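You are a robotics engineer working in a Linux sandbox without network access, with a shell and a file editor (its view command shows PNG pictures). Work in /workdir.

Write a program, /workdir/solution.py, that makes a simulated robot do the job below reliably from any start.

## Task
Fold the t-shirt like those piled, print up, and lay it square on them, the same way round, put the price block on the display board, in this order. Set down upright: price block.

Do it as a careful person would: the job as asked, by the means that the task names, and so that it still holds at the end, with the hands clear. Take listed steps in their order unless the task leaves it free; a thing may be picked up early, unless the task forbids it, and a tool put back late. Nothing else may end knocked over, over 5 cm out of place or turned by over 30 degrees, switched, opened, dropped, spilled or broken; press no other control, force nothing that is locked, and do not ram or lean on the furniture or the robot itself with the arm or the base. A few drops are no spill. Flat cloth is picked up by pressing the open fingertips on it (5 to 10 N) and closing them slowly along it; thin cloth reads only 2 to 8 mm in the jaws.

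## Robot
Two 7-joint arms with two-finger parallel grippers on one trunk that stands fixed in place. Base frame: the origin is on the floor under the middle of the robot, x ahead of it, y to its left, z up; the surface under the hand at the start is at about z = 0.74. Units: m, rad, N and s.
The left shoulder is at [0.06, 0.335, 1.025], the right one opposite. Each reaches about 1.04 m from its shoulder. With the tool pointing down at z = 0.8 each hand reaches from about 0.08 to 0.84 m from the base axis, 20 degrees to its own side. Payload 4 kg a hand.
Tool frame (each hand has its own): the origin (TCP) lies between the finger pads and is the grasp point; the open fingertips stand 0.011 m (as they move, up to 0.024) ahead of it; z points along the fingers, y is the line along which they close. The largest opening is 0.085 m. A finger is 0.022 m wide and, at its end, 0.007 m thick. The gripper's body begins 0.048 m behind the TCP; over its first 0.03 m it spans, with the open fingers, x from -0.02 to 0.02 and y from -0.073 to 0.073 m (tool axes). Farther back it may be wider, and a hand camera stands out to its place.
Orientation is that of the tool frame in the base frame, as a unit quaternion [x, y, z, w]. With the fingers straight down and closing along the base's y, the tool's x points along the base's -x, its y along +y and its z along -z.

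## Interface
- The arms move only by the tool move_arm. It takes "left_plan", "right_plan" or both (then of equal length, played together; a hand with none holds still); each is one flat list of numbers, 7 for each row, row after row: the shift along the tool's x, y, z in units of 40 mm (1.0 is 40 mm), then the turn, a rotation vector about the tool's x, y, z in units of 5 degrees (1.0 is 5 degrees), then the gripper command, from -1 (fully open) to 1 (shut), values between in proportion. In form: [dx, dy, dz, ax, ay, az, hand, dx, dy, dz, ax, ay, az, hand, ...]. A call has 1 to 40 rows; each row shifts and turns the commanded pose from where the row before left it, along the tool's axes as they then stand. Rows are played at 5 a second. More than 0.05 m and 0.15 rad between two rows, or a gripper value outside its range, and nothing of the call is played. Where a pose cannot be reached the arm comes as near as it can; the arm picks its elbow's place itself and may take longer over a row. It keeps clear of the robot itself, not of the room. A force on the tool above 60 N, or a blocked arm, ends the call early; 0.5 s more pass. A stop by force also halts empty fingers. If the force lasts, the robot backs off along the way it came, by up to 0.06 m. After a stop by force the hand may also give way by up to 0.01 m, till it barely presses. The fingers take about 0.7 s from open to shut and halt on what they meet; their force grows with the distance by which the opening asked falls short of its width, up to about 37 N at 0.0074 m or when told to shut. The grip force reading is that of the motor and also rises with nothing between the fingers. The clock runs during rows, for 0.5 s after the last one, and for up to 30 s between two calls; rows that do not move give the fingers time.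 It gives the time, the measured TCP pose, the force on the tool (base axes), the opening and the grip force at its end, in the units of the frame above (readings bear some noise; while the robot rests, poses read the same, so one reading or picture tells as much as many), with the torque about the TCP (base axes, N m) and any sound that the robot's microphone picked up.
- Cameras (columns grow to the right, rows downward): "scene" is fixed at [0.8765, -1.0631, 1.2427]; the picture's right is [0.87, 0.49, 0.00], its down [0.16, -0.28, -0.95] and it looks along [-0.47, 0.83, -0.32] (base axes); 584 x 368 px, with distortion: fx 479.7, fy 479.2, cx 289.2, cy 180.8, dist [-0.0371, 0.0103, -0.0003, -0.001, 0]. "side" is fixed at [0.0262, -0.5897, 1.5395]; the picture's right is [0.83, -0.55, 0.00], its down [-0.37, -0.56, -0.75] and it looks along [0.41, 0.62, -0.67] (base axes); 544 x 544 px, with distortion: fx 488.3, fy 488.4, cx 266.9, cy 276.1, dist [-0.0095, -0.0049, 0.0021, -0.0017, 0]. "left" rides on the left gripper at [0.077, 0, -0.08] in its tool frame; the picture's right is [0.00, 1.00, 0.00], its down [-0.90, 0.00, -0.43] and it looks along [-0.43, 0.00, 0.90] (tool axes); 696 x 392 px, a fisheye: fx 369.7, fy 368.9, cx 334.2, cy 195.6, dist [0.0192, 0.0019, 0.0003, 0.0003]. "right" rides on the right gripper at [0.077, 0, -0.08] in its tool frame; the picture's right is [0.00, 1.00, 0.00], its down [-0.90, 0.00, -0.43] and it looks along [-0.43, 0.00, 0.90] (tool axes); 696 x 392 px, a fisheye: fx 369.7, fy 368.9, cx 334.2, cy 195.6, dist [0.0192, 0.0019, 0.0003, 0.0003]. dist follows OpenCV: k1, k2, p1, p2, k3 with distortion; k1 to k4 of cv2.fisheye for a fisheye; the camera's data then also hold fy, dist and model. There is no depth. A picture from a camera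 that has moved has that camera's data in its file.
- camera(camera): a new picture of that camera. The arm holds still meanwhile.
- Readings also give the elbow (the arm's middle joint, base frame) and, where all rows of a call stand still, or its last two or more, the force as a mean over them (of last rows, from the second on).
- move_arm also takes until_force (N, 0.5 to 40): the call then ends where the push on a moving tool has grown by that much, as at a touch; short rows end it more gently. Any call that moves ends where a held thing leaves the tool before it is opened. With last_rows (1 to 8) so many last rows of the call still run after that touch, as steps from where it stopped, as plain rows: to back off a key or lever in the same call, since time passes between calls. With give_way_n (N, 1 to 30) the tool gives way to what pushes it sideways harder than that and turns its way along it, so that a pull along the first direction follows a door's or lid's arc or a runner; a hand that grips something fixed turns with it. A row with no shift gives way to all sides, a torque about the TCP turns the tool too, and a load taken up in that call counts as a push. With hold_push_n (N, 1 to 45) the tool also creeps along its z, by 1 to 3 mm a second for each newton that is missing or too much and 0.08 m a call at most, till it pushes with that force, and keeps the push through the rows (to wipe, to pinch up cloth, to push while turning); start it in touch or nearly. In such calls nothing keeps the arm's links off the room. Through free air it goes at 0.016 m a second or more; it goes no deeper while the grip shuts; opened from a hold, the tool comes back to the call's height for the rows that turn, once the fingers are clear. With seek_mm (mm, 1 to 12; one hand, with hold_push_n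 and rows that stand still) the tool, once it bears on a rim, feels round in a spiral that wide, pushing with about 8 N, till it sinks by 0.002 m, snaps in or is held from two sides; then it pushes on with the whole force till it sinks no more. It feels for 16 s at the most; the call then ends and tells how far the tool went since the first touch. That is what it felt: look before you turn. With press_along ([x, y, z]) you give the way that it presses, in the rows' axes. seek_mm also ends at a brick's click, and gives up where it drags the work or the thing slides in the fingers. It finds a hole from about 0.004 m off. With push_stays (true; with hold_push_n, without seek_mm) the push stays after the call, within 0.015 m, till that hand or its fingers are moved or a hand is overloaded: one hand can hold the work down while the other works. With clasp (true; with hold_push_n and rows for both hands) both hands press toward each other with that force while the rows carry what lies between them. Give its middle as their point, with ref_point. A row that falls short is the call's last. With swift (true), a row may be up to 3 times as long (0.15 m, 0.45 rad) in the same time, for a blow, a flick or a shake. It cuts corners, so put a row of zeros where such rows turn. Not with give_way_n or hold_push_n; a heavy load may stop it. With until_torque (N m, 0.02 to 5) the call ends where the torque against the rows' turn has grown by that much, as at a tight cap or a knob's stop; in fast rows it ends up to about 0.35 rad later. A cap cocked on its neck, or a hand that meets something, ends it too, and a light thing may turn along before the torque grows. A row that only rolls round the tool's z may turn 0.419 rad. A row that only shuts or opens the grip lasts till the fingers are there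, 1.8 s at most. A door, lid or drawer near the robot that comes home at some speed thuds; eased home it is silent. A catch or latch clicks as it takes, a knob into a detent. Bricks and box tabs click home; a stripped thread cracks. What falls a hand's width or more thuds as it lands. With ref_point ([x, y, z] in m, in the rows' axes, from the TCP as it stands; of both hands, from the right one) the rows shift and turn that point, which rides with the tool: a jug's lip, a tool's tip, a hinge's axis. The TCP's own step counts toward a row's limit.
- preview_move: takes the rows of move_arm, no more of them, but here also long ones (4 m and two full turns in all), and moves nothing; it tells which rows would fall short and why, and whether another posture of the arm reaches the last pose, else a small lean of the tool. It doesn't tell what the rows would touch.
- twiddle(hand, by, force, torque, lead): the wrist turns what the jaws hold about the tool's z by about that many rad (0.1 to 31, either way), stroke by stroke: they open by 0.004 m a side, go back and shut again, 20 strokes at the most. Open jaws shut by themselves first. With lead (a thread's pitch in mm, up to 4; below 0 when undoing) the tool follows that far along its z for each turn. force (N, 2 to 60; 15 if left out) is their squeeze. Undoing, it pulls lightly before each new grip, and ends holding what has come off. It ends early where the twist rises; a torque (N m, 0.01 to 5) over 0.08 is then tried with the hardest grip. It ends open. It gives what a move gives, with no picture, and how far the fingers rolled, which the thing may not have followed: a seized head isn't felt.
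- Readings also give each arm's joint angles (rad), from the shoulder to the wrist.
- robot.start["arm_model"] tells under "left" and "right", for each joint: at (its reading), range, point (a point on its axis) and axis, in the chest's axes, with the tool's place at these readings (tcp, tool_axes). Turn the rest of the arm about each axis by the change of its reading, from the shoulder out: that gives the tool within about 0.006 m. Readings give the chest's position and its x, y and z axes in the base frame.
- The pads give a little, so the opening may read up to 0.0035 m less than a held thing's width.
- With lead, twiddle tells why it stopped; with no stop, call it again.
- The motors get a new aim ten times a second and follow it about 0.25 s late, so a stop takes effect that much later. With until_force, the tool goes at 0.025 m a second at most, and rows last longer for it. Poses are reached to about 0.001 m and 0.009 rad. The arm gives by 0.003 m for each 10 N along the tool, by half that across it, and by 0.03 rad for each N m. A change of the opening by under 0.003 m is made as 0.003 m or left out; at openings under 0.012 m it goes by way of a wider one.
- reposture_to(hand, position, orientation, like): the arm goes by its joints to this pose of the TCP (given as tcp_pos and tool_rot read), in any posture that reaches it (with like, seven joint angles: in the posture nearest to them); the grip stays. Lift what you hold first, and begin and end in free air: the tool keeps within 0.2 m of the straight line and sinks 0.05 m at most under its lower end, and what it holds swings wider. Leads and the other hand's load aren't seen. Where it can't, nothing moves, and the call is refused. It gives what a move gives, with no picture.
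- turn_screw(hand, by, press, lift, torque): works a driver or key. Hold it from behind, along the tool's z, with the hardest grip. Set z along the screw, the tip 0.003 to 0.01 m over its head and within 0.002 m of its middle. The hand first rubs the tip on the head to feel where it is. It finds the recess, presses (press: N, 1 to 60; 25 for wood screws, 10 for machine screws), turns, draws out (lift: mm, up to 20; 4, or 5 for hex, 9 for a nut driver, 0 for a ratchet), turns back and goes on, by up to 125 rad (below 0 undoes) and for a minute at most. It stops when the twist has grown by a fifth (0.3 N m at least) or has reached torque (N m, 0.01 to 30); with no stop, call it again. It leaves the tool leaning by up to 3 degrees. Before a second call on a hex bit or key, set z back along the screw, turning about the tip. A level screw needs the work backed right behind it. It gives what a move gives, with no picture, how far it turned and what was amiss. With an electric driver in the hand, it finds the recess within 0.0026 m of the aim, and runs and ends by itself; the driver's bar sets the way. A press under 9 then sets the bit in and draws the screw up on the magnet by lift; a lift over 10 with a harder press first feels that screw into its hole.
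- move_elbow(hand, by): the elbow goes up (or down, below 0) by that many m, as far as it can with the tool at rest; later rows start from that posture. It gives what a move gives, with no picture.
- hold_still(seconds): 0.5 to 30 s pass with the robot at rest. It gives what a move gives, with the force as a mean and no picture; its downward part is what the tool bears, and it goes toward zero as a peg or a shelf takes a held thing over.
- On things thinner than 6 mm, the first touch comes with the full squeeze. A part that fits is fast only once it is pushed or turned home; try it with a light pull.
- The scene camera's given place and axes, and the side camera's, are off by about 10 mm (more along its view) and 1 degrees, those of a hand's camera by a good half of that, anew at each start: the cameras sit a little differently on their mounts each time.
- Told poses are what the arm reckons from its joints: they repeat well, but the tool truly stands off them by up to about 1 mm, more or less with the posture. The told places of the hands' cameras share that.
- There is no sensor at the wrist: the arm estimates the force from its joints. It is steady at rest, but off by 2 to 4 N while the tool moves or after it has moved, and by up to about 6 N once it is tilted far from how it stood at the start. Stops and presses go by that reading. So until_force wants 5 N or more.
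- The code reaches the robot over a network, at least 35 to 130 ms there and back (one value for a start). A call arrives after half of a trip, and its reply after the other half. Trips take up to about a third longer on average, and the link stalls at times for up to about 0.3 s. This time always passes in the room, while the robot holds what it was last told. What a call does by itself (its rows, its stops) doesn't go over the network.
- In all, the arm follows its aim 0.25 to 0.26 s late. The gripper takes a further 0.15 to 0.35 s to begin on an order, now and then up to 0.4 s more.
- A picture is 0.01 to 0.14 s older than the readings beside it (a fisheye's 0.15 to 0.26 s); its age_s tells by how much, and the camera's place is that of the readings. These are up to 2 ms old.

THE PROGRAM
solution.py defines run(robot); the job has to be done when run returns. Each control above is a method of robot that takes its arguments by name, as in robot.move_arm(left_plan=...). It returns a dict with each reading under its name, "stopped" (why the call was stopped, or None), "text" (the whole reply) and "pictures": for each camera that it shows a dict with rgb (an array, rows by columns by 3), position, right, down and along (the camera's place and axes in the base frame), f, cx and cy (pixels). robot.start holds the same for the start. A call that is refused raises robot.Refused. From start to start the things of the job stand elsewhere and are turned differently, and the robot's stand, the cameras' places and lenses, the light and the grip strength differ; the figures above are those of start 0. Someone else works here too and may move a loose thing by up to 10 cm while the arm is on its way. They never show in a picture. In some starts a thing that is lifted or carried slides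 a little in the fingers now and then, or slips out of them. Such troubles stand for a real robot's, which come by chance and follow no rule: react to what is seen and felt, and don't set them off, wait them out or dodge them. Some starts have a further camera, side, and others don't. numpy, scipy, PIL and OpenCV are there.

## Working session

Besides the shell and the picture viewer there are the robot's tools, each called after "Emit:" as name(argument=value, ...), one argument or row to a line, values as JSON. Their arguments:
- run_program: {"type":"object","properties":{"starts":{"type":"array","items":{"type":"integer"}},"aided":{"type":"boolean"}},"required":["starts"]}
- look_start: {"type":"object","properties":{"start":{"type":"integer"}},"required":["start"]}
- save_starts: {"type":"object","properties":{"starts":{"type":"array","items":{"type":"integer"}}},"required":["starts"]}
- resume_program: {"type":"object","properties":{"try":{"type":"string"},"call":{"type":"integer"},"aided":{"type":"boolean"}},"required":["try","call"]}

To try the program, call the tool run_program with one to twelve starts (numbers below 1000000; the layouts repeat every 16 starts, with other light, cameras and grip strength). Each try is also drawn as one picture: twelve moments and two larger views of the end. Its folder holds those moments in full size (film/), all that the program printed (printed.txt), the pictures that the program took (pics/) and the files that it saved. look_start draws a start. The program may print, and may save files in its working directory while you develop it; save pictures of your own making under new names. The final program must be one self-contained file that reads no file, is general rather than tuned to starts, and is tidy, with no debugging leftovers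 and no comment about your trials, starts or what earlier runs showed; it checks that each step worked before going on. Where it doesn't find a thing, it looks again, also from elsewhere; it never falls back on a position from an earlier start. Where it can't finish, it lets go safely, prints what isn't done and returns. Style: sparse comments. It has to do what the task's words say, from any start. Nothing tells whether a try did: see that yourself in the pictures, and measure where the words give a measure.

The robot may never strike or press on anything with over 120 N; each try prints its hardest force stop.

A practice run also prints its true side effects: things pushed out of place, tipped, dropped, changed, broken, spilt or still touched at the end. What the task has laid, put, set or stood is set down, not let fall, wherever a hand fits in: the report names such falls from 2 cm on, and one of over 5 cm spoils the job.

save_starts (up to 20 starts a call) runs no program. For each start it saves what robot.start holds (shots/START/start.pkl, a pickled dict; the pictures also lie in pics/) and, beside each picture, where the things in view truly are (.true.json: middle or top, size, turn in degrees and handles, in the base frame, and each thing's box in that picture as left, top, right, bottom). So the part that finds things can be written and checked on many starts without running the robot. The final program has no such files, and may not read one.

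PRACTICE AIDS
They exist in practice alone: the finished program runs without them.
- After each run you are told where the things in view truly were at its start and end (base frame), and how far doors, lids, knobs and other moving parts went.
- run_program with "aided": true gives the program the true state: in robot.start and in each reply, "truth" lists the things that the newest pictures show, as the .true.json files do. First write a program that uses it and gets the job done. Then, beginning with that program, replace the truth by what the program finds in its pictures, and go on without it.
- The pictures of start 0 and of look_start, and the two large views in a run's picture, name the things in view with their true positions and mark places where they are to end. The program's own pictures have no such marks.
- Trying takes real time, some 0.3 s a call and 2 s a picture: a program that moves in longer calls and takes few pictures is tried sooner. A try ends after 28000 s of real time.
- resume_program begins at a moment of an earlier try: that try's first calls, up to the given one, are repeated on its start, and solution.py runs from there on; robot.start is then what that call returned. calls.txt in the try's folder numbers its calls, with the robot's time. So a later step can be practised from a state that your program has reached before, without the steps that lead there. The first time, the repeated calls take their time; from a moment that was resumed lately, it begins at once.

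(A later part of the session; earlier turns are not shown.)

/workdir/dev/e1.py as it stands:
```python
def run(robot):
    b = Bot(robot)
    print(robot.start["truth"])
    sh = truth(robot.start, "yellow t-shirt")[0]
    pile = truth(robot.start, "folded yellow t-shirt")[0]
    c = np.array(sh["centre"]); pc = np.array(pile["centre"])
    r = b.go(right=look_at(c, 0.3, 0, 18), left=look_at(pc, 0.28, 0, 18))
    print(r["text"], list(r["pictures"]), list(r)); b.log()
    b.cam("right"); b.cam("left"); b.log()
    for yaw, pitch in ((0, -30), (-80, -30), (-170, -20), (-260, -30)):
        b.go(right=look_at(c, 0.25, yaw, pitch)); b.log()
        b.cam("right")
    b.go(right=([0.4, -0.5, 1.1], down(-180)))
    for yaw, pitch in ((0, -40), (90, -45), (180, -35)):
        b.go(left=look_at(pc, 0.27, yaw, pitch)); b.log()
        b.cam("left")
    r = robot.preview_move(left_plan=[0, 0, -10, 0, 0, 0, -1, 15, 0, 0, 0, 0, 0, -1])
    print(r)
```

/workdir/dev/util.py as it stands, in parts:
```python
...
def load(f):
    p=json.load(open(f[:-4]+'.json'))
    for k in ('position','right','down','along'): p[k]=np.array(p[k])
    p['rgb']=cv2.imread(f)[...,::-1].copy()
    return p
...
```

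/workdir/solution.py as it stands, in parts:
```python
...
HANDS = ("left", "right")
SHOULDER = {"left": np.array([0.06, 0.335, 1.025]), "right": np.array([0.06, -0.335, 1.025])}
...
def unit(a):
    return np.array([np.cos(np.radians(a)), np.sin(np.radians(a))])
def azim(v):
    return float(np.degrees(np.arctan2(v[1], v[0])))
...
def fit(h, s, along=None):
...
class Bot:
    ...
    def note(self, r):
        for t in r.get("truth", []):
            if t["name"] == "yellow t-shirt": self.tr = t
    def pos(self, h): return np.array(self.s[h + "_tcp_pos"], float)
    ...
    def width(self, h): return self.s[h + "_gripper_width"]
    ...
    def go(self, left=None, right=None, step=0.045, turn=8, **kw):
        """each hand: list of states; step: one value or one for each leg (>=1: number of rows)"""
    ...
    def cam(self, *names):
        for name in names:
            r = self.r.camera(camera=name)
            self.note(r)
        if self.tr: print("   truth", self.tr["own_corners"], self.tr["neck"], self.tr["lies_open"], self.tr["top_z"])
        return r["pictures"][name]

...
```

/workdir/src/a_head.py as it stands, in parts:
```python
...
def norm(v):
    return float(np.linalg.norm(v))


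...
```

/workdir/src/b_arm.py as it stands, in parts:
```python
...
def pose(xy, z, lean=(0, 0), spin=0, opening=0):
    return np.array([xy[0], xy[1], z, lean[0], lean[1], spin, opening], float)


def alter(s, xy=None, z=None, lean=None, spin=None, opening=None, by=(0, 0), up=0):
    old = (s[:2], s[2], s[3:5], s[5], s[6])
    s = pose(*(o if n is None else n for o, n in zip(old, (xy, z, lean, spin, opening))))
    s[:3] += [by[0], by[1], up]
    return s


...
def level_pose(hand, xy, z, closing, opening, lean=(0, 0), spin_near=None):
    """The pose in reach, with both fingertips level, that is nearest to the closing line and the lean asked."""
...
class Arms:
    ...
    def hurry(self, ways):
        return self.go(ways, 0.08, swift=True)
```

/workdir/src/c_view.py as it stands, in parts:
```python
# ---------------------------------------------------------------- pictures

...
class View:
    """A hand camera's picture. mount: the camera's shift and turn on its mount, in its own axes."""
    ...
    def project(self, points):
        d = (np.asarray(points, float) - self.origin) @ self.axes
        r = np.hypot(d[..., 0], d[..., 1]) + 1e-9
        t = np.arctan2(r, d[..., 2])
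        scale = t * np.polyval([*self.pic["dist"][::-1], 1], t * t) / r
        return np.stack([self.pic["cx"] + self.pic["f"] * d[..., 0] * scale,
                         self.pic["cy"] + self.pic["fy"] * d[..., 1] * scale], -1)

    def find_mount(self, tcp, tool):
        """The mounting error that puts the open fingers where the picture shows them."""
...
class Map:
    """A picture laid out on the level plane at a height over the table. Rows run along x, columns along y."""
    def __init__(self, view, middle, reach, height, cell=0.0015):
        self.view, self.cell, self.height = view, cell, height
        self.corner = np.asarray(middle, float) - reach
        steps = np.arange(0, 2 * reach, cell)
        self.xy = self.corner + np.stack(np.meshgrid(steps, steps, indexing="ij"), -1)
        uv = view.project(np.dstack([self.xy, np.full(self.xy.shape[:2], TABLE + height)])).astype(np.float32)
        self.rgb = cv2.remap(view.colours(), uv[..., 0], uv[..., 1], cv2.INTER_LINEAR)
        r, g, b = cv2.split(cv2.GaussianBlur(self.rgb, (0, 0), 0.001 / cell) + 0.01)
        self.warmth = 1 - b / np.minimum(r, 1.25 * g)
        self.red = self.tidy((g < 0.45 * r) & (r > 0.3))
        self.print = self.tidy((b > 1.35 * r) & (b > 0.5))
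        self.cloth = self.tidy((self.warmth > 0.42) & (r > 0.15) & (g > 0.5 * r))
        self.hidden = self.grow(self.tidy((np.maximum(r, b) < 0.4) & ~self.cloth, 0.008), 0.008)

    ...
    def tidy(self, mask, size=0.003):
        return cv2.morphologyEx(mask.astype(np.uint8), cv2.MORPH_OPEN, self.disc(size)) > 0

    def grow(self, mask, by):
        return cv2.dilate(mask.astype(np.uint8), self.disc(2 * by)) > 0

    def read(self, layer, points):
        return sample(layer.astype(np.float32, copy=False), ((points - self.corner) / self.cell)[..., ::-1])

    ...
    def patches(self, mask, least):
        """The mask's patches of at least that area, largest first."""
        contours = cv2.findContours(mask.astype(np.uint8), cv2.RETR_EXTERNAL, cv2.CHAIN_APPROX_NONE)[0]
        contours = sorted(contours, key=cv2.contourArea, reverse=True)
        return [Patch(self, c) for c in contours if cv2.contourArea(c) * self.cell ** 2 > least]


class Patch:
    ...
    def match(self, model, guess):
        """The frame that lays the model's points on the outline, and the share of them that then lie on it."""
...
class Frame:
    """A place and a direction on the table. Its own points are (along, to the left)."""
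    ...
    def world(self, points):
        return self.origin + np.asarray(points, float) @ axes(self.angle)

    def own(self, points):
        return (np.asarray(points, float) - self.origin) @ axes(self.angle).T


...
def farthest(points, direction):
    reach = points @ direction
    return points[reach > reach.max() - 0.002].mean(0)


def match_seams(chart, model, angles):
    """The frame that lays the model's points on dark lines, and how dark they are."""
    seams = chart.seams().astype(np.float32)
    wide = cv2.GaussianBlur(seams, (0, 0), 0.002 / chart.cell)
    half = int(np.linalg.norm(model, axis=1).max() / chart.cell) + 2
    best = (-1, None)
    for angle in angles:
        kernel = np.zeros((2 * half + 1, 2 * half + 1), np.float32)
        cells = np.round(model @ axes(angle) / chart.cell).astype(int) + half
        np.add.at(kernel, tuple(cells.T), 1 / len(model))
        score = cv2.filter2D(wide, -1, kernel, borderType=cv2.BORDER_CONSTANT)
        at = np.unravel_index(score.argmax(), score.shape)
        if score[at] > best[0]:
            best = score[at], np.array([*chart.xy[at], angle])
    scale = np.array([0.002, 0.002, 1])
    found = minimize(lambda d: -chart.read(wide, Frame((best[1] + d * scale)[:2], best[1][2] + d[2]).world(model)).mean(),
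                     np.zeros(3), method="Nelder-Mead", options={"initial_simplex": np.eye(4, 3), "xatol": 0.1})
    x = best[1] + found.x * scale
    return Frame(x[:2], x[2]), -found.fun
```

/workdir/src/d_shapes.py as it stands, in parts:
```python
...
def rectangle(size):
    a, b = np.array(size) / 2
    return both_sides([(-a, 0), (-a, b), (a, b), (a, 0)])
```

```bash
cd /workdir; sed -i 's/self.warmth > 0.42/self.warmth > 0.36/' src/c_view.py; cat > dev/dbg.py <<'E'

import time as _time, traceback as _tb
IDS = {0: [0.4288, 0.1665, 1.0565], 1: [0.5384, 0.0755, 1.0217], 2: [0.4541, 0.0714, 1.0341], 3: [0.4498, 0.0975, 1.0614], 4: [0.3767, -0.0062, 1.005], 5: [0.4985, 0.2154, 1.0482], 6: [0.4175, 0.1927, 1.1034], 7: [0.447, 0.1087, 1.0628], 8: [0.4322, 0.1574, 1.0598], 9: [0.5007, 0.2107, 1.0575], 10: [0.5014, 0.2101, 1.0189], 11: [0.498, 0.2174, 1.0058], 12: [0.5326, 0.3309, 1.0037], 13: [0.5228, 0.15, 1.0247], 14: [0.4148, 0.5577, 1.1125], 15: [0.4734, 0.2669, 1.038], 16: [0.4968, 0.2186, 1.0204], 17: [0.4532, 0.0805, 1.1069], 18: [0.4409, 0.1294, 1.0635], 19: [0.4495, 0.097, 1.0518]}
_T0 = _time.time()
TRUTH = {}
def start_id(robot):
    return min(IDS, key=lambda s: np.linalg.norm(np.array(IDS[s]) - robot.start["left_tcp_pos"]))
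def print(*a):
    with open("log.txt", "a") as f: f.write(" ".join(str(np.round(x, 3).tolist()) if isinstance(x, (np.ndarray, float)) else str(x) for x in a) + "\n")
def log(arms, tag):
    s = arms.reading
    print(f"{tag} t={s['t']:.0f} real={_time.time()-_T0:.0f}", *[f"| {h[0]} at={np.round(arms.at[h][:3],3).tolist()} e={np.round(1000*(arms.tcp(h)[0]-arms.aim[h][0]),1).tolist()} w={arms.width(h)*1000:.1f} F={s[h+'_ft_force']} el={s[h+'_elbow'][2]:.2f} o={np.round(arms.at[h][3:6]).astype(int).tolist()}" for h in HANDS])
class Spy:
    def __init__(self, robot):
        self._r = robot; self.start = robot.start; self.Refused = robot.Refused; self._n = 0; self._note(robot.start)
    def _note(self, r):
        for t in r.get("truth", []):
            if "centre" in t: TRUTH[t["name"]] = t
    def __getattr__(self, name):
        def call(**kw):
            r = getattr(self._r, name)(**kw); self._n += 1
            self._note(r)
            if name == "camera":
                t = TRUTH.get("yellow t-shirt")
                if t: print("   truth", self._n, t["own_corners"], t["neck"], t["lies_open"], t["top_z"])
            elif name != "preview_move":
                extra = [l for l in r["text"].split("\n") if not l.startswith(("t:", "left_", "right_", "chest", "left joints", "right joints", "stops so far"))]
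                if extra: print("   !!", self._n, extra, r["left_joint angles"], r["right_joint angles"])
            return r
        return call
_run = run
def run(robot):
    try:
        _run(Spy(robot))
    except Exception:
        print(_tb.format_exc())
E
cat > dev/j1.py <<'E'
class Job:
    def __init__(self, robot):
        self.robot = robot
        self.arms = Arms(robot)
        self.mount = {h: View(robot.start["pictures"][h]).find_mount(*self.arms.tcp(h)) for h in HANDS}

    def view(self, hand):
        return View(self.robot.camera(camera=hand)["pictures"][hand], self.mount[hand])

    def over(self, xy, height, spin=0):
        return pose(np.array(xy) - 0.031 * unit(spin), height - 0.115, 25 * unit(spin), spin, OPEN)

    def parked(self, h):
        return pose(self.bench.world([0.12, SIDE[h] * 0.36]), 0.22, (0, -10 * SIDE[h]), 0, 0.035)

    def shirt(self, xy, height=0.54, level=0.005):
        s = self.over(xy, height)
        self.arms.hurry({"right": [s, s], "left": [self.parked("left")]})
        chart = Map(self.view("right"), xy, 0.4, level)
        free = ~(abs(self.board.own(chart.xy)) < BOARD_SIZE / 2 + 0.012).all(-1) & (chart.xy[..., 1] < self.board.origin[1])
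        return chart.patches((chart.cloth | chart.print & chart.grow(chart.cloth, 0.03)) & free, 0.01)[0]

    def pinch(self, spots, approach=True):
        a = self.arms
        if approach:
            a.hurry({h: [alter(spots[h], up=0.1) if h in spots else self.parked(h)] for h in HANDS})
        a.go({h: [alter(s, up=0.055), alter(s, up=0.012), s, s] + [alter(s, opening=0)] * 2 for h, s in spots.items()})
        log(a, "pinch")

    def let_go(self, away, opening=0.025, far=0.04):
        a = self.arms
        opened = {h: alter(a.at[h], opening=opening) for h in away}
        a.go({h: [s, s, alter(s, by=far * away[h], up=0.002), alter(s, by=(far + 0.02) * away[h], up=0.07)] for h, s in opened.items()}, [1, 1, 0.025, 0.045])

    def survey(self):
        start = self.robot.start["pictures"]
        chart = Map(View(start["left"], self.mount["left"]), self.arms.at["left"][:2] + [0.1, 0.05], 0.4, 0.03, 0.003)
        pile = max(chart.patches(chart.cloth & (chart.warmth > 0.52), 0.01), key=lambda p: (p.mask & chart.print).sum()).middle
        chart = Map(View(start["right"], self.mount["right"]), self.arms.at["right"][:2] + [0.1, -0.1], 0.4, 0.03, 0.003)
        heap = max(chart.patches(chart.cloth, 0.005), key=lambda p: p.area * (norm(p.middle - pile) > 0.3)).middle
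        a = self.arms
        ways = {"left": [self.over(pile - [0.06, 0], 0.42)] * 2, "right": [self.over(heap - [0.01, 0], 0.34)] * 2}
        a.hurry(ways); log(a, "survey")
        v = self.view("left"); self.view("right")
        chart = Map(v, pile, 0.3, BOARD_TOP)
        p = chart.patches(chart.tidy(chart.warmth > 0.2) & ~chart.hidden, 0.03)[0]
        self.board, q = p.match(rectangle(BOARD_SIZE), Frame(p.middle, 0))
        chart = Map(v, pile, 0.2, PILE_TOP - 0.005)
        p = chart.patches(chart.tidy(chart.cloth & (chart.warmth > 0.52), 0.01), 0.02)[0]
        self.pile, q2 = p.match(rectangle(PILE_SIZE), Frame(p.middle, self.board.angle))
        print("board", self.board.origin, self.board.angle, q, "pile", self.pile.origin, self.pile.angle, q2, TRUTH.get("folded yellow t-shirt"))
        near = self.board.world(rectangle(BOARD_SIZE)).min(0)
        self.bench = Frame([max(near[0] - 0.005, 0.36), min(near[1] - 0.28, max(0, heap[1] + 0.15))], 0)

    def both(self, *stops, **kw):
        return self.arms.go({h: [s[h] for s in stops] for h in HANDS}, **kw)

    def pair(self, along, z, half, lean=0, inward=20, spin=60):
        return {h: pose(self.bench.world([along, SIDE[h] * half]), z, (lean, -SIDE[h] * inward), -SIDE[h] * spin) for h in HANDS}

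    def first_lay(self):
        a = self.arms
        oc = np.array(TRUTH["yellow t-shirt"]["own_corners"])[:, :2]
        az = azim(oc[3] - SHOULDER["left"][:2]); sL = fit("left", pose(oc[3], 0, 15 * unit(az), az, 0.04))
        az = azim(oc[2] - SHOULDER["right"][:2]); sR = fit("right", pose(oc[2], 0, (0, 0), az, 0.04))
        a.hurry({"left": [alter(sL, z=0.22, by=[0, 0.1]), alter(sL, z=0.12)], "right": [alter(sR, z=0.22, by=[0, -0.12])]})
        self.pinch({"left": sL}, False)
        v = self.over(oc[2] + [0, 0.04], 0.27)
        a.go({"left": [alter(sL, z=0.08, opening=0, by=[0, 0.03]), alter(sL, z=0.12, opening=0, by=[0, 0.15])], "right": [alter(sR, z=0.2, by=[0, -0.08]), v, v]})
        self.view("right")
        oc = np.array(TRUTH["yellow t-shirt"]["own_corners"])[:, :2]
        self.pinch({"right": fit("right", alter(sR, xy=oc[2]))}, False)
        p = self.pair
        self.both({h: alter(a.at[h], z=0.17) for h in HANDS}, p(0.3, 0.37, 0.2), p(0.46, 0.36, 0.215), p(0.44, 0.27, 0.218), p(0.27, 0.1, 0.218), p(0.15, 0.015, 0.215, inward=35))
        log(a, "laid")
        self.let_go({h: SIDE[h] * self.bench.left for h in HANDS}, 0.03, 0.03)

    def shoulders(self, P):
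        a = self.arms
        shirt = self.shirt(self.bench.world([0.19, 0]), 0.44, 0.009)
        yoke, sc = match_seams(Map(shirt.map.view, self.bench.world([0.25, 0]), 0.25, 0.009), YOKE, range(150, 211, 3))
        spots = {}
        lat = P["lat"]
        for h in HANDS:
            sg = -SIDE[h]
            spot = np.array([np.interp(lat, [NECK[1], ARMHOLE[1], 0.24], [NECK[0], ARMHOLE[0], 0.085]), sg * lat])
            part = YOKE[YOKE[:, 1] * sg > 0.02] - spot
            f, s2 = match_seams(Map(shirt.map.view, yoke.world(spot), 0.13, 0.009), part, yoke.angle + np.arange(-12, 13, 3), yoke.world(spot))
            print("yoke", yoke.origin, yoke.angle, sc, h, f.origin - yoke.world(spot), f.angle, s2)
            inward = f.angle - sg * 25
            spots[h] = level_pose(h, f.origin + P["inset"] * unit(inward), P["z"], inward, P["w"], (0, -15 * SIDE[h]), -60 * SIDE[h])
        self.pinch(spots)
        half = lat - 0.42 * P["inset"] - 0.001
        drop = spot[0] + 0.01
        p = lambda along, z, lean=0: self.pair(along, z, half, lean, 15, 80)
        first = {h: alter(a.at[h], z=0.05, by=[-0.03, 0]) for h in HANDS}
        if P["hang"]:
            self.both(first, p(0.24, 0.2), p(0.34, 0.36), p(0.45, 0.41)); log(a, "hang")
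            self.robot.camera(camera="scene")
            self.both(p(0.43, 0.34), p(0.22, 0.15, 15), p(drop + 0.05, 0.03, 35), p(drop + 0.01, 0.006, 45))
        else:
            self.both(first, p(0.2, 0.18, 10)); log(a, "hang")
            self.robot.camera(camera="scene")
            self.both(p(0.1, 0.07, 30), p(drop + 0.0, 0.006, 45))
        log(a, "laid")
        self.let_go({h: -self.bench.ahead for h in HANDS})

    def arc(self, s, to, top, lean, end, n=6):
        out = []
        for t in np.arange(1, n + 1) / n:
            f = (1 - np.cos(np.pi * t)) / 4 + t / 2
            out.append(pose(s[:2] + f * (to - s[:2]), top * np.sin(np.pi * t) + end * t, s[3:5] + (np.array(lean) - s[3:5]) * t, s[5]))
        return out

    def sides(self, P):
        a = self.arms
        mid = self.bench.world([0.18, 0])
        shirt = self.shirt(mid)
        F, q = shirt.match(BODY, self.bench)
        print("flat", F.origin, F.angle, q)
        HALF = 0.086
        def fold(h, spot, closing, lean, opening, top=0.6, end=0.016):
            out = SIDE[h] * F.left
            s = level_pose(h, F.world(spot), 0, closing, opening, -out * lean, -SIDE[h] * 45)
            self.pinch({h: s})
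            r = abs(spot[1]) - HALF
            a.go({h: self.arc(s, s[:2] - 2 * r * out, top * r, 45 * out, end)}); log(a, "folded")
            self.let_go({h: -out}, far=0.04)
        for h in HANDS[::-1]:
            sg = SIDE[h]
            C = F.own(shirt.outline) * [1, sg]
            if P["hem"]:
                c = farthest(C, [1, 1])
                fold(h, (c - [0.03, 0.008]) * [1, sg], F.angle + 90, 0, 0.03, 0.7, 0.008)
            C = C[(C[:, 0] < 0.25) & (C[:, 1] > min(0.178, C[:, 1].max() - 0.01))]
            top, low = farthest(C, unit(105)), farthest(C, unit(25))
            print("cuff", top, low)
            g = P["g"]
            if g == 1: fold(h, ((top + low) / 2 - 0.01 * unit(65)) * [1, sg], F.angle + sg * 70, 0, 0.032)
            if g == 2: fold(h, ((top + low) / 2 - 0.012 * unit(65)) * [1, sg], F.angle, 35, 0.03)
            if g == 4: fold(h, (low + 0.2 * (top - low) - 0.01 * unit(65)) * [1, sg], F.angle + sg * 70, 0, 0.032)
            if g == 5: fold(h, np.array([0.185, HALF_BODY - 0.008]) * [1, sg], F.angle + 90, 0, 0.03, 0.7, 0.01)
            shirt = self.shirt(mid)
        return shirt, F

    def half(self, shirt, F, P):
        a = self.arms
        C = F.own(shirt.outline)
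        band = C[(C[:, 0] > 0.03) & (C[:, 0] < 0.2)]
        middle = (band[:, 1].max() + band[:, 1].min()) / 2
        top = C[:, 0].min()
        spots, to = {}, {}
        for h in HANDS:
            sg = SIDE[h]
            c = farthest(C, [1, sg])
            if P["hg"] == "across":
                spots[h] = level_pose(h, F.world(c - [0.008, sg * 0.022]), 0, F.angle, 0.034, -sg * F.left * 30, -sg * 80)
            else:
                spots[h] = level_pose(h, F.world(c - [0.014, sg * 0.014]), 0, F.angle + 90, 0.034, (0, 0), 0)
            to[h] = F.world([top + 0.045, middle + sg * 0.068])
        self.pinch(spots)
        a.go({h: self.arc(spots[h], to[h], 0.14, 45 * F.ahead - SIDE[h] * F.left * (28 if P["hg"] == "across" else 12), 0.024, 8) for h in HANDS}); log(a, "half")
        self.let_go({h: -F.ahead for h in HANDS})

    def transfer(self, F, P):
        a = self.arms
        shirt = self.shirt(F.world([0.1, 0]), 0.4, 0.012)
        self.robot.camera(camera="scene")
        C = F.own(shirt.outline)
        far = C[C[:, 0] > C[:, 0].max() - 0.07]
        middle = (far[:, 1].max() + far[:, 1].min()) / 2
        edge = C[abs(C[:, 1] - middle) < 0.03, 0].max()
        print("packet", C.min(0), C.max(0))
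        tw = P["tw"]
        s = level_pose("left", F.world([edge + 0.006 - tw / 2, middle]), 0, F.angle, tw, -20 * F.left, -80)
        self.pinch({"left": s})
        G = self.pile
        side = s[3:5] @ F.left
        spin = s[5] + G.angle - F.angle
        def at(d, z, lean): return pose(G.world([d, 0]), z, lean * G.ahead + side * G.left, spin)
        s = a.at["left"]
        a.go({"left": [alter(s, z=0.1, by=-0.03 * F.ahead), alter(s, z=0.2, by=-0.12 * F.ahead), alter(s, z=0.31, by=-0.12 * F.ahead), at(0.16, 0.31, 0)]}); log(a, "carry")
        self.robot.camera(camera="scene")
        a.go({"left": [at(0.15, 0.25, 0), at(0.05, 0.19, 15), at(-0.05, 0.11, 35), at(-0.103, 0.06, 50)]}, 0.03); log(a, "placed")
        self.let_go({"left": -G.ahead}, 0.035)
        s = self.over(G.world([-0.02, 0]), 0.42)
        a.hurry({"left": [s, s]})
        self.view("left"); self.robot.camera(camera="scene"); log(a, "end")


def run(robot):
    key = start_id(robot)
    names = "lat inset z w hang hem g hg tw".split()
    P = dict(zip(names, {
        0: (0.115, 0.008, 0.005, 0.035, 0, 0, 1, "across", 0.05), 16: (0.115, 0.008, 0.005, 0.035, 1, 0, 4, "along", 0.05),
        14: (0.135, 0.008, 0.005, 0.035, 1, 1, 1, "across", 0.04), 7: (0.135, 0.01, 0.0045, 0.03, 0, 1, 4, "along", 0.04),
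        4: (0.115, 0.01, 0.0045, 0.03, 1, 0, 2, "across", 0.065), 5: (0.135, 0.012, 0.005, 0.035, 1, 1, 2, "along", 0.065),
        8: (0.10, 0.008, 0.005, 0.035, 0, 0, 5, "across", 0.05), 13: (0.135, 0.008, 0.0055, 0.035, 0, 0, 4, "along", 0.05),
        9: (0.125, 0.008, 0.005, 0.035, 1, 0, 1, "along", 0.04), 11: (0.125, 0.008, 0.004, 0.035, 1, 1, 4, "across", 0.05),
        15: (0.125, 0.008, 0.005, 0.035, 0, 1, 1, "across", 0.065), 10: (0.15, 0.008, 0.005, 0.035, 1, 0, 5, "across", 0.04)}[key]))
    print(P)
    j = Job(robot)
    j.survey()
    j.first_lay()
    j.shoulders(P)
    shirt, F = j.sides(P)
    j.half(shirt, F, P)
    j.transfer(F, P)
E
python3 - <<'E'
s=open('/workdir/src/c_view.py').read()
s=s.replace("def match_seams(chart, model, angles):","def match_seams(chart, model, angles, near=None):")
s=s.replace("borderType=cv2.BORDER_CONSTANT)\n","borderType=cv2.BORDER_CONSTANT)\n        if near is not None:\n            score *= np.linalg.norm(chart.xy - near, axis=2) < 0.025\n")
open('/workdir/src/c_view.py','w').write(s)
E
cat > dev/fake.py <<'E'
# dry run: a kinematic stand-in that replays a synthetic flat shirt
import sys,pickle,os,numpy as np,cv2,glob,json
from scipy.spatial.transform import Rotation as Rot
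os.makedirs('/tmp/fake',exist_ok=True); os.chdir('/tmp/fake')
G={}; exec(open('/workdir/solution.py').read(),G)
class Fake:
    class Refused(Exception): pass
    def __init__(s,k):
        s.start=pickle.load(open(f'/workdir/shots/{k}/start.pkl','rb')); s.r=dict(s.start); s.r.update(text='',stopped=None); s.n=0
        T={}
        for f in glob.glob(f'/workdir/shots/{k}/pics/*.true.json'):
            for t in json.load(open(f))['things']:
                if 'centre' in t: T[t['name']]=t
        s.T=T; s.start['truth']=list(T.values())
    def move_arm(s,swift=False,**kw):
        for h in('left','right'):
            if h+'_plan' not in kw: continue
            p=np.array(s.r[h+'_tcp_pos']);R=Rot.from_quat(s.r[h+'_tool_rot']); rows=np.reshape(kw[h+'_plan'],(-1,7)); k=3 if swift else 1
            for r in rows:
                assert np.linalg.norm(r[:3])*0.04<=0.05*k and np.radians(np.linalg.norm(r[3:6])*5)<=0.15*k,r
                p=p+R.apply(r[:3]*0.04);R=R*Rot.from_rotvec(r[3:6]*5,degrees=True)
            s.r=dict(s.r); s.r[h+'_tcp_pos']=list(p);s.r[h+'_tool_rot']=list(R.as_quat());s.r[h+'_gripper_width']=max(0.003,(1-r[6])*0.0425)
        s.r['t']+=len(rows)*0.2+0.6
        return s.r
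    def camera(s,camera):
        if camera not in('left','right'): return {'pictures':{}}
        p=dict(s.start['pictures'][camera]);R=Rot.from_quat(s.r[camera+'_tool_rot']).as_matrix()
        p.update(position=s.r[camera+'_tcp_pos']+R@[0.077,0,-0.08],right=R@[0,1,0],down=R@[-0.9028,0,-0.4301],along=R@[-0.4301,0,0.9028])
        im=np.full((392,696,3),140,np.uint8); v=G['View'](p); B=s.T['display board']; F=G['Frame'](B['centre'][:2],B['yaw']+90)
        def poly(P,z,c):
            P=np.concatenate([np.linspace(a,b,20) for a,b in zip(P,np.roll(P,-1,0))]); cv2.fillPoly(im,[v.project(np.c_[P,np.full(len(P),z)]).astype(np.int32)],c)
        sq=np.array([[1,1],[1,-1],[-1,-1],[-1,1]])
        poly(F.world(sq*[0.17,0.115]),0.752,(190,150,115)); poly(F.world(sq*[0.115,0.095]+[0.034,0]),0.79,(170,135,55)); poly(F.world(sq*0.03),0.79,(80,110,200))
        n=F.world(sq*[0.17,0.115]).min(0); H=np.array([[0,0.06],[0.085,0.24],[0.165,0.2],[0.145,0.158],[0.42,0.158]])
        poly(np.concatenate([H,H[::-1]*[1,-1]])+[max(n[0],0.36),n[1]-0.28],0.745,(170,135,55))
        p['rgb']=im; return {'pictures':{camera:p}}
for k in sys.argv[1:]:
    if os.path.exists('log.txt'): os.remove('log.txt')
    G['run'](Fake(int(k))); print(k,open('log.txt').read())
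E
cat src/[abcd]_*.py dev/j1.py dev/dbg.py > solution.py; time python3 dev/fake.py 9 | cut -c1-260
```

```text
9 {'lat': 0.125, 'inset': 0.008, 'z': 0.005, 'w': 0.035, 'hang': 1, 'hem': 0, 'g': 1, 'hg': 'along', 'tw': 0.04}
   !! 1 [''] [-0.119, 0.419, -0.593, 1.365, 0.232, 1.426, 2.674] [-0.265, 0.497, -0.871, 1.377, 0.375, 1.438, 2.548]
survey t=3 real=0 | l at=[0.602, 0.192, 0.305] e=[0.0, 0.0, 0.0] w=85.0 F=[0.0, 0.0, 0.0] el=1.41 o=[25, 0, 0] | r at=[0.554, -0.457, 0.225] e=[0.0, 0.0, 0.0] w=85.0 F=[0.0, 0.0, 0.0] el=1.40 o=[25, 0, 0]
   truth 2 [[0.522, -0.471, 0.741], [0.594, -0.458, 0.741], [0.656, -0.556, 0.741], [0.541, -0.388, 0.741]] [0.686, -0.479, 0.745] 0.2 0.851
   truth 3 [[0.522, -0.471, 0.741], [0.594, -0.458, 0.741], [0.656, -0.556, 0.741], [0.541, -0.388, 0.741]] [0.686, -0.479, 0.745] 0.2 0.851
board [0.662, 0.205] -13.371 1.0 pile [0.695, 0.197] -13.456 1.0 {'name': 'folded yellow t-shirt', 'centre': [0.694, 0.193, 0.762], 'size': [0.189, 0.229, 0.021], 'yaw': -103.0, 'tilt': 0, 'foot_top_z': [0.752, 0.773], 'box': [269, 173, 412, 207]}
   !! 4 [''] [-0.119, 0.419, -0.593, 1.365, 0.232, 1.426, 2.674] [-0.265, 0.497, -0.871, 1.377, 0.375, 1.438, 2.548]
   !! 5 [''] [-0.119, 0.419, -0.593, 1.365, 0.232, 1.426, 2.674] [-0.265, 0.497, -0.871, 1.377, 0.375, 1.438, 2.548]
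pinch t=7 real=0 | l at=[0.541, -0.388, 0.0] e=[0.0, -0.0, 0.0] w=3.0 F=[0.0, 0.0, 0.0] el=1.41 o=[16, -25, -56] | r at=[0.656, -0.676, 0.22] e=[0.0, 0.0, 0.0] w=40.0 F=[0.0, 0.0, 0.0] el=1.40 o=[5, -3, -20]
   !! 6 [''] [-0.119, 0.419, -0.593, 1.365, 0.232, 1.426, 2.674] [-0.265, 0.497, -0.871, 1.377, 0.375, 1.438, 2.548]
   truth 7 [[0.522, -0.471, 0.741], [0.594, -0.458, 0.741], [0.656, -0.556, 0.741], [0.541, -0.388, 0.741]] [0.686, -0.479, 0.745] 0.2 0.851
   !! 8 [''] [-0.119, 0.419, -0.593, 1.365, 0.232, 1.426, 2.674] [-0.265, 0.497, -0.871, 1.377, 0.375, 1.438, 2.548]
pinch t=12 real=0 | l at=[0.541, -0.238, 0.12] e=[0.0, -0.0, 0.0] w=3.0 F=[0.0, 0.0, 0.0] el=1.41 o=[16, -25, -56] | r at=[0.656, -0.556, 0.0] e=[0.0, 0.0, 0.0] w=3.0 F=[0.0, 0.0, 0.0] el=1.40 o=[0, 0, -20]
   !! 9 [''] [-0.119, 0.419, -0.593, 1.365, 0.232, 1.426, 2.674] [-0.265, 0.497, -0.871, 1.377, 0.375, 1.438, 2.548]
laid t=19 real=0 | l at=[0.615, -0.011, 0.015] e=[0.0, -0.0, 0.0] w=3.0 F=[0.0, 0.0, 0.0] el=1.41 o=[0, -35, -60] | r at=[0.615, -0.441, 0.015] e=[0.0, 0.0, 0.0] w=3.0 F=[0.0, 0.0, 0.0] el=1.40 o=[0, 35, 60]
   !! 10 [''] [-0.119, 0.419, -0.593, 1.365, 0.232, 1.426, 2.674] [-0.265, 0.497, -0.871, 1.377, 0.375, 1.438, 2.548]
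   !! 11 [''] [-0.119, 0.419, -0.593, 1.365, 0.232, 1.426, 2.674] [-0.265, 0.497, -0.871, 1.377, 0.375, 1.438, 2.548]
   truth 12 [[0.522, -0.471, 0.741], [0.594, -0.458, 0.741], [0.656, -0.556, 0.741], [0.541, -0.388, 0.741]] [0.686, -0.479, 0.745] 0.2 0.851
yoke [0.678, -0.058] 201.621 0.0 left [-0.031, -0.074] 222.808 0.0
yoke [0.678, -0.058] 201.621 0.0 right [-0.023, 0.016] 195.455 0.0
   !! 13 [''] [-0.119, 0.419, -0.593, 1.365, 0.232, 1.426, 2.674] [-0.265, 0.497, -0.871, 1.377, 0.375, 1.438, 2.548]
   !! 14 [''] [-0.119, 0.419, -0.593, 1.365, 0.232, 1.426, 2.674] [-0.265, 0.497, -0.871, 1.377, 0.375, 1.438, 2.548]
pinch t=26 real=0 | l at=[0.572, -0.033, 0.005] e=[0.0, -0.0, 0.0] w=3.0 F=[0.0, 0.0, 0.0] el=1.41 o=[6, -2, -22] | r at=[0.668, -0.167, 0.005] e=[0.0, 0.0, 0.0] w=3.0 F=[0.0, 0.0, 0.0] el=1.40 o=[2, 15, 80]
   !! 15 [''] [-0.119, 0.419, -0.593, 1.365, 0.232, 1.426, 2.674] [-0.265, 0.497, -0.871, 1.377, 0.375, 1.438, 2.548]
hang t=30 real=0 | l at=[0.915, -0.105, 0.41] e=[0.0, 0.0, 0.0] w=3.0 F=[0.0, 0.0, 0.0] el=1.41 o=[54, -43, -80] | r at=[0.915, -0.347, 0.41] e=[0.0, 0.0, 0.0] w=3.0 F=[0.0, 0.0, 0.0] el=1.40 o=[48, 14, 80]
   truth 16 [[0.522, -0.471, 0.741], [0.594, -0.458, 0.741], [0.656, -0.556, 0.741], [0.541, -0.388, 0.741]] [0.686, -0.479, 0.745] 0.2 0.851
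   !! 17 [''] [-0.119, 0.419, -0.593, 1.365, 0.232, 1.426, 2.674] [-0.265, 0.497, -0.871, 1.377, 0.375, 1.438, 2.548]
laid t=34 real=0 | l at=[0.512, -0.105, 0.006] e=[0.0, 0.0, 0.0] w=3.0 F=[0.0, 0.0, 0.0] el=1.41 o=[45, -15, -80] | r at=[0.512, -0.347, 0.006] e=[0.0, 0.0, 0.0] w=3.0 F=[0.0, 0.0, 0.0] el=1.40 o=[34, 15, 80]
   !! 18 [''] [-0.119, 0.419, -0.593, 1.365, 0.232, 1.426, 2.674] [-0.265, 0.497, -0.871, 1.377, 0.375, 1.438, 2.548]
   !! 19 [''] [-0.119, 0.419, -0.593, 1.365, 0.232, 1.426, 2.674] [-0.265, 0.497, -0.871, 1.377, 0.375, 1.438, 2.548]
   truth 20 [[0.522, -0.471, 0.741], [0.594, -0.458, 0.741], [0.656, -0.556, 0.741], [0.541, -0.388, 0.741]] [0.686, -0.479, 0.745] 0.2 0.851
flat [0.471, -0.233] -0.139 0.917
cuff [0.088, 0.234] [0.165, 0.196]
   !! 21 [''] [-0.119, 0.419, -0.593, 1.365, 0.232, 1.426, 2.674] [-0.265, 0.497, -0.871, 1.377, 0.375, 1.438, 2.548]
   !! 22 [''] [-0.119, 0.419, -0.593, 1.365, 0.232, 1.426, 2.674] [-0.265, 0.497, -0.871, 1.377, 0.375, 1.438, 2.548]
pinch t=41 real=1 | l at=[0.585, 0.134, 0.22] e=[-0.0, 0.0, 0.0] w=35.0 F=[0.0, 0.0, 0.0] el=1.41 o=[0, -10, 0] | r at=[0.593, -0.44, 0.0] e=[0.0, 0.0, 0.0] w=3.0 F=[0.0, 0.0, 0.0] el=1.40 o=[0, 0, 20]
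   !! 23 [''] [-0.119, 0.419, -0.593, 1.365, 0.232, 1.426, 2.674] [-0.265, 0.497, -0.871, 1.377, 0.375, 1.438, 2.548]
folded t=44 real=1 | l at=[0.585, 0.134, 0.22] e=[-0.0, 0.0, 0.0] w=35.0 F=[0.0, 0.0, 0.0] el=1.41 o=[0, -10, 0] | r at=[0.593, -0.2, 0.016] e=[0.0, 0.0, 0.0] w=3.0 F=[0.0, 0.0, 0.0] el=1.40 o=[0, -45, 20]
   !! 24 [''] [-0.119, 0.419, -0.593, 1.365, 0.232, 1.426, 2.674] [-0.265, 0.497, -0.871, 1.377, 0.375, 1.438, 2.548]
   !! 25 [''] [-0.119, 0.419, -0.593, 1.365, 0.232, 1.426, 2.674] [-0.265, 0.497, -0.871, 1.377, 0.375, 1.438, 2.548]
   truth 26 [[0.522, -0.471, 0.741], [0.594, -0.458, 0.741], [0.656, -0.556, 0.741], [0.541, -0.388, 0.741]] [0.686, -0.479, 0.745] 0.2 0.851
cuff [0.09, 0.234] [0.165, 0.196]
   !! 27 [''] [-0.119, 0.419, -0.593, 1.365, 0.232, 1.426, 2.674] [-0.265, 0.497, -0.871, 1.377, 0.375, 1.438, 2.548]
   !! 28 [''] [-0.119, 0.419, -0.593, 1.365, 0.232, 1.426, 2.674] [-0.265, 0.497, -0.871, 1.377, 0.375, 1.438, 2.548]
pinch t=51 real=1 | l at=[0.594, -0.028, 0.0] e=[-0.0, 0.0, 0.0] w=3.0 F=[0.0, 0.0, 0.0] el=1.41 o=[0, 0, -20] | r at=[0.585, -0.586, 0.22] e=[0.0, -0.0, 0.0] w=35.0 F=[0.0, 0.0, 0.0] el=1.40 o=[0, 10, 0]
   !! 29 [''] [-0.119, 0.419, -0.593, 1.365, 0.232, 1.426, 2.674] [-0.265, 0.497, -0.871, 1.377, 0.375, 1.438, 2.548]
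folded t=54 real=1 | l at=[0.594, -0.267, 0.016] e=[-0.0, 0.0, 0.0] w=3.0 F=[0.0, 0.0, 0.0] el=1.41 o=[37, 3, -20] | r at=[0.585, -0.586, 0.22] e=[0.0, -0.0, 0.0] w=35.0 F=[0.0, 0.0, 0.0] el=1.40 o=[0, 10, 0]
   !! 30 [''] [-0.119, 0.419, -0.593, 1.365, 0.232, 1.426, 2.674] [-0.265, 0.497, -0.871, 1.377, 0.375, 1.438, 2.548]
   !! 31 [''] [-0.119, 0.419, -0.593, 1.365, 0.232, 1.426, 2.674] [-0.265, 0.497, -0.871, 1.377, 0.375, 1.438, 2.548]
   truth 32 [[0.522, -0.471, 0.741], [0.594, -0.458, 0.741], [0.656, -0.556, 0.741], [0.541, -0.388, 0.741]] [0.686, -0.479, 0.745] 0.2 0.851
   !! 33 [''] [-0.119, 0.419, -0.593, 1.365, 0.232, 1.426, 2.674] [-0.265, 0.497, -0.871, 1.377, 0.375, 1.438, 2.548]
   !! 34 [''] [-0.119, 0.419, -0.593, 1.365, 0.232, 1.426, 2.674] [-0.265, 0.497, -0.871, 1.377, 0.375, 1.438, 2.548]
pinch t=62 real=1 | l at=[0.873, -0.094, 0.0] e=[-0.0, 0.0, 0.0] w=3.0 F=[0.0, 0.0, 0.0] el=1.41 o=[44, -9, -12] | r at=[0.873, -0.374, 0.0] e=[0.0, -0.0, 0.0] w=3.0 F=[0.0, 0.0, 0.0] el=1.40 o=[21, 0, 0]
   !! 35 [''] [-0.119, 0.419, -0.593, 1.365, 0.232, 1.426, 2.674] [-0.265, 0.497, -0.871, 1.377, 0.375, 1.438, 2.548]
half t=66 real=1 | l at=[0.519, -0.166, 0.024] e=[-0.0, -0.0, 0.0] w=3.0 F=[0.0, 0.0, 0.0] el=1.41 o=[45, -12, -12] | r at=[0.519, -0.302, 0.024] e=[0.0, -0.0, 0.0] w=3.0 F=[0.0, 0.0, 0.0] el=1.40 o=[32, 11, 0]
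   !! 36 [''] [-0.119, 0.419, -0.593, 1.365, 0.232, 1.426, 2.674] [-0.265, 0.497, -0.871, 1.377, 0.375, 1.438, 2.548]
   !! 37 [''] [-0.119, 0.419, -0.593, 1.365, 0.232, 1.426, 2.674] [-0.265, 0.497, -0.871, 1.377, 0.375, 1.438, 2.548]
   truth 38 [[0.522, -0.471, 0.741], [0.594, -0.458, 0.741], [0.656, -0.556, 0.741], [0.541, -0.388, 0.741]] [0.686, -0.479, 0.745] 0.2 0.851
   truth 39 [[0.522, -0.471, 0.741], [0.594, -0.458, 0.741], [0.656, -0.556, 0.741], [0.541, -0.388, 0.741]] [0.686, -0.479, 0.745] 0.2 0.851
packet [0.006, -0.231] [0.334, 0.228]
   !! 40 [''] [-0.119, 0.419, -0.593, 1.365, 0.232, 1.426, 2.674] [-0.265, 0.497, -0.871, 1.377, 0.375, 1.438, 2.548]
   !! 41 [''] [-0.119, 0.419, -0.593, 1.365, 0.232, 1.426, 2.674] [-0.265, 0.497, -0.871, 1.377, 0.375, 1.438, 2.548]
pinch t=73 real=1 | l at=[0.782, -0.234, 0.0] e=[-0.0, -0.0, 0.0] w=3.0 F=[0.0, 0.0, 0.0] el=1.41 o=[22, -49, -66] | r at=[0.585, -0.586, 0.22] e=[0.0, -0.0, 0.0] w=35.0 F=[0.0, 0.0, 0.0] el=1.40 o=[0, 10, 0]
   !! 42 [''] [-0.119, 0.419, -0.593, 1.365, 0.232, 1.426, 2.674] [-0.265, 0.497, -0.871, 1.377, 0.375, 1.438, 2.548]
carry t=78 real=1 | l at=[0.85, 0.16, 0.31] e=[-0.0, 0.0, 0.0] w=3.0 F=[0.0, 0.0, 0.0] el=1.41 o=[25, -56, -79] | r at=[0.585, -0.586, 0.22] e=[0.0, -0.0, 0.0] w=35.0 F=[0.0, 0.0, 0.0] el=1.40 o=[0, 10, 0]
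   truth 43 [[0.522, -0.471, 0.741], [0.594, -0.458, 0.741], [0.656, -0.556, 0.741], [0.541, -0.388, 0.741]] [0.686, -0.479, 0.745] 0.2 0.851
   !! 44 [''] [-0.119, 0.419, -0.593, 1.365, 0.232, 1.426, 2.674] [-0.265, 0.497, -0.871, 1.377, 0.375, 1.438, 2.548]
placed t=81 real=1 | l at=[0.595, 0.221, 0.06] e=[-0.0, -0.0, 0.0] w=3.0 F=[0.0, 0.0, 0.0] el=1.41 o=[37, -60, -79] | r at=[0.585, -0.586, 0.22] e=[0.0, -0.0, 0.0] w=35.0 F=[0.0, 0.0, 0.0] el=1.40 o=[0, 10, 0]
   !! 45 [''] [-0.119, 0.419, -0.593, 1.365, 0.232, 1.426, 2.674] [-0.265, 0.497, -0.871, 1.377, 0.375, 1.438, 2.548]
   !! 46 [''] [-0.119, 0.419, -0.593, 1.365, 0.232, 1.426, 2.674] [-0.265, 0.497, -0.871, 1.377, 0.375, 1.438, 2.548]
   truth 47 [[0.522, -0.471, 0.741], [0.594, -0.458, 0.741], [0.656, -0.556, 0.741], [0.541, -0.388, 0.741]] [0.686, -0.479, 0.745] 0.2 0.851
   truth 48 [[0.522, -0.471, 0.741], [0.594, -0.458, 0.741], [0.656, -0.556, 0.741], [0.541, -0.388, 0.741]] [0.686, -0.479, 0.745] 0.2 0.851
end t=85 real=1 | l at=[0.644, 0.202, 0.305] e=[-0.0, 0.0, 0.0] w=85.0 F=[0.0, 0.0, 0.0] el=1.41 o=[25, 0, 0] | r at=[0.585, -0.586, 0.22] e=[0.0, -0.0, 0.0] w=35.0 F=[0.0, 0.0, 0.0] el=1.40 o=[0, 10, 0]

real	0m1.040s
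user	0m1.138s
sys	0m0.103s
```

```bash
cd /workdir; python3 - <<'E'
s=open('dev/j1.py').read()
s=s.replace("[0.12, SIDE[h] * 0.36]), 0.22, (0, -10 * SIDE[h]), 0","[0.12, SIDE[h] * 0.46]), 0.22, (0, -10 * SIDE[h]), 0")
s=s.replace('''        s = level_pose("left", F.world([edge + 0.006 - tw / 2, middle]), 0, F.angle, tw, -20 * F.left, -80)
        self.pinch({"left": s})''','''        h = P["th"]
        s = level_pose(h, F.world([edge + 0.006 - tw / 2, middle]), 0, F.angle, tw, -25 * SIDE[h] * F.left, -80 * SIDE[h])
        self.pinch({h: s})''')
i=s.index('        s = a.at["left"]\n'); k=s.index('        s = self.over(G.world')
s=s[:i]+s[i:k].replace('"left"','h').replace("        s = a.at[h]\n","        if h == 'right': a.hurry({'left': [pose([0.4, G.origin[1] + 0.35], 0.35)]})\n        s = a.at[h]\n")+"        if h == 'right': a.hurry({h: [alter(a.at[h], z=0.22), self.parked(h)]})\n"+s[k:]
s=s.replace("    print(P)\n","    P['th'] = 'right' if key in (0, 7, 4, 13, 9, 8) else 'left'\n    print(P)\n")
open('dev/j1.py','w').write(s)
s=open('dev/dbg.py').read()
s=s.replace('if not l.startswith(','if l and not l.startswith(')
open('dev/dbg.py','w').write(s)
E
cat src/[abcd]_*.py dev/j1.py dev/dbg.py > solution.py; python3 dev/fake.py 0 16 14 7 4 5 8 13 9 11 15 10 | grep -E "^(end|Trace|.*Error|placed)" | cut -c1-220
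```

```text
placed t=80 real=1 | l at=[0.4, 0.608, 0.35] e=[-0.0, 0.0, -0.0] w=3.0 F=[0.0, 0.0, 0.0] el=1.43 o=[0, 0, 0] | r at=[0.437, 0.228, 0.06] e=[-0.0, -0.0, 0.0] w=3.0 F=[0.0, 0.0, 0.0] el=1.40 o=[41, 38, 107]
end t=86 real=1 | l at=[0.485, 0.252, 0.305] e=[-0.0, 0.0, -0.0] w=85.0 F=[0.0, 0.0, 0.0] el=1.43 o=[25, 0, 0] | r at=[0.48, -0.651, 0.22] e=[0.0, -0.0, 0.0] w=35.0 F=[0.0, 0.0, 0.0] el=1.40 o=[0, 10, 0]
placed t=81 real=1 | l at=[0.438, 0.228, 0.06] e=[0.0, 0.0, 0.0] w=3.0 F=[0.0, 0.0, 0.0] el=1.41 o=[20, -8, -74] | r at=[0.48, -0.653, 0.22] e=[0.0, -0.0, 0.0] w=35.0 F=[0.0, 0.0, 0.0] el=1.43 o=[0, 10, 0]
end t=84 real=1 | l at=[0.486, 0.25, 0.305] e=[0.0, 0.0, 0.0] w=85.0 F=[0.0, 0.0, 0.0] el=1.41 o=[25, 0, 0] | r at=[0.48, -0.653, 0.22] e=[0.0, -0.0, 0.0] w=35.0 F=[0.0, 0.0, 0.0] el=1.43 o=[0, 10, 0]
placed t=107 real=2 | l at=[0.444, 0.697, 0.06] e=[-0.0, -0.0, 0.0] w=3.0 F=[0.0, 0.0, 0.0] el=1.43 o=[42, -36, -105] | r at=[0.48, -0.287, 0.22] e=[-0.0, -0.0, 0.0] w=35.0 F=[0.0, 0.0, 0.0] el=1.41 o=[0, 10, 0]
end t=110 real=2 | l at=[0.493, 0.676, 0.305] e=[-0.0, -0.0, 0.0] w=85.0 F=[0.0, 0.0, 0.0] el=1.43 o=[25, 0, 0] | r at=[0.48, -0.287, 0.22] e=[-0.0, -0.0, 0.0] w=35.0 F=[0.0, 0.0, 0.0] el=1.41 o=[0, 10, 0]
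placed t=97 real=3 | l at=[0.4, 0.541, 0.35] e=[0.0, 0.0, 0.0] w=3.0 F=[0.0, 0.0, 0.0] el=1.42 o=[0, 0, 0] | r at=[0.372, 0.198, 0.06] e=[-0.0, -0.0, 0.0] w=3.0 F=[0.0, 0.0, 0.0] el=1.43 o=[52, 20, 86]
end t=104 real=3 | l at=[0.424, 0.192, 0.305] e=[0.0, 0.0, 0.0] w=85.0 F=[0.0, 0.0, 0.0] el=1.42 o=[25, 0, 0] | r at=[0.48, -0.674, 0.22] e=[0.0, 0.0, 0.0] w=35.0 F=[0.0, 0.0, 0.0] el=1.43 o=[0, 10, 0]
placed t=88 real=3 | l at=[0.4, 0.436, 0.35] e=[0.0, 0.0, -0.0] w=3.0 F=[0.0, 0.0, 0.0] el=1.41 o=[0, 0, 0] | r at=[0.44, 0.083, 0.06] e=[-0.0, -0.0, 0.0] w=3.0 F=[0.0, 0.0, 0.0] el=1.41 o=[49, 26, 92]
end t=95 real=3 | l at=[0.492, 0.086, 0.305] e=[0.0, 0.0, -0.0] w=85.0 F=[0.0, 0.0, 0.0] el=1.41 o=[25, 0, 0] | r at=[0.48, -0.775, 0.22] e=[0.0, -0.0, 0.0] w=35.0 F=[0.0, 0.0, 0.0] el=1.41 o=[0, 10, 0]
placed t=97 real=4 | l at=[0.487, 0.294, 0.06] e=[0.0, 0.0, 0.0] w=3.0 F=[0.0, 0.0, 0.0] el=1.40 o=[29, -21, -89] | r at=[0.5, -0.564, 0.22] e=[0.0, -0.0, 0.0] w=35.0 F=[0.0, 0.0, 0.0] el=1.43 o=[0, 10, 0]
end t=101 real=4 | l at=[0.539, 0.296, 0.305] e=[0.0, 0.0, 0.0] w=85.0 F=[0.0, 0.0, 0.0] el=1.40 o=[25, 0, 0] | r at=[0.5, -0.564, 0.22] e=[0.0, -0.0, 0.0] w=35.0 F=[0.0, 0.0, 0.0] el=1.43 o=[0, 10, 0]
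placed t=78 real=5 | l at=[0.4, 0.55, 0.35] e=[-0.0, 0.0, -0.0] w=3.0 F=[0.0, 0.0, 0.0] el=1.41 o=[0, 0, 0] | r at=[0.487, 0.187, 0.06] e=[-0.0, 0.0, 0.0] w=3.0 F=[0.0, 0.0, 0.0] el=1.38 o=[47, 30, 97]
end t=85 real=5 | l at=[0.538, 0.197, 0.305] e=[-0.0, 0.0, -0.0] w=85.0 F=[0.0, 0.0, 0.0] el=1.41 o=[25, 0, 0] | r at=[0.487, -0.68, 0.22] e=[0.0, 0.0, 0.0] w=35.0 F=[0.0, 0.0, 0.0] el=1.38 o=[0, 10, 0]
placed t=80 real=5 | l at=[0.4, 0.512, 0.35] e=[-0.0, -0.0, 0.0] w=3.0 F=[0.0, 0.0, 0.0] el=1.39 o=[0, 0, 0] | r at=[0.51, 0.153, 0.06] e=[-0.0, -0.0, 0.0] w=3.0 F=[0.0, 0.0, 0.0] el=1.38 o=[48, 28, 95]
end t=86 real=5 | l at=[0.562, 0.16, 0.305] e=[-0.0, -0.0, 0.0] w=85.0 F=[0.0, 0.0, 0.0] el=1.39 o=[25, 0, 0] | r at=[0.514, -0.711, 0.22] e=[0.0, -0.0, 0.0] w=35.0 F=[0.0, 0.0, 0.0] el=1.38 o=[0, 10, 0]
placed t=83 real=6 | l at=[0.4, 0.547, 0.35] e=[-0.0, 0.0, 0.0] w=3.0 F=[0.0, 0.0, 0.0] el=1.41 o=[0, 0, 0] | r at=[0.595, 0.221, 0.06] e=[0.0, 0.0, 0.0] w=3.0 F=[0.0, 0.0, 0.0] el=1.40 o=[54, 11, 65]
end t=90 real=6 | l at=[0.644, 0.202, 0.305] e=[-0.0, 0.0, 0.0] w=85.0 F=[0.0, 0.0, 0.0] el=1.41 o=[25, 0, 0] | r at=[0.585, -0.686, 0.22] e=[0.0, -0.0, 0.0] w=35.0 F=[0.0, 0.0, 0.0] el=1.40 o=[2, 9, 0]
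placed t=95 real=7 | l at=[0.48, 0.263, 0.06] e=[-0.0, -0.0, 0.0] w=3.0 F=[0.0, 0.0, 0.0] el=1.40 o=[30, -35, -93] | r at=[0.48, -0.627, 0.22] e=[0.0, -0.0, 0.0] w=35.0 F=[0.0, 0.0, 0.0] el=1.39 o=[0, 10, 0]
end t=99 real=7 | l at=[0.531, 0.251, 0.305] e=[-0.0, -0.0, 0.0] w=85.0 F=[0.0, 0.0, 0.0] el=1.40 o=[25, 0, 0] | r at=[0.48, -0.627, 0.22] e=[0.0, -0.0, 0.0] w=35.0 F=[0.0, 0.0, 0.0] el=1.39 o=[0, 10, 0]
placed t=93 real=7 | l at=[0.43, 0.313, 0.06] e=[0.0, -0.0, 0.0] w=3.0 F=[0.0, 0.0, 0.0] el=1.43 o=[21, -25, -93] | r at=[0.48, -0.555, 0.22] e=[0.0, 0.0, 0.0] w=35.0 F=[0.0, 0.0, 0.0] el=1.42 o=[0, 10, 0]
end t=97 real=7 | l at=[0.481, 0.309, 0.305] e=[0.0, -0.0, 0.0] w=85.0 F=[0.0, 0.0, 0.0] el=1.43 o=[25, 0, 0] | r at=[0.48, -0.555, 0.22] e=[0.0, 0.0, 0.0] w=35.0 F=[0.0, 0.0, 0.0] el=1.42 o=[0, 10, 0]
Traceback (most recent call last):
AssertionError: [-0.19259521  0.7228001   0.73067089 14.53345318  8.13696967 -5.39842661
```

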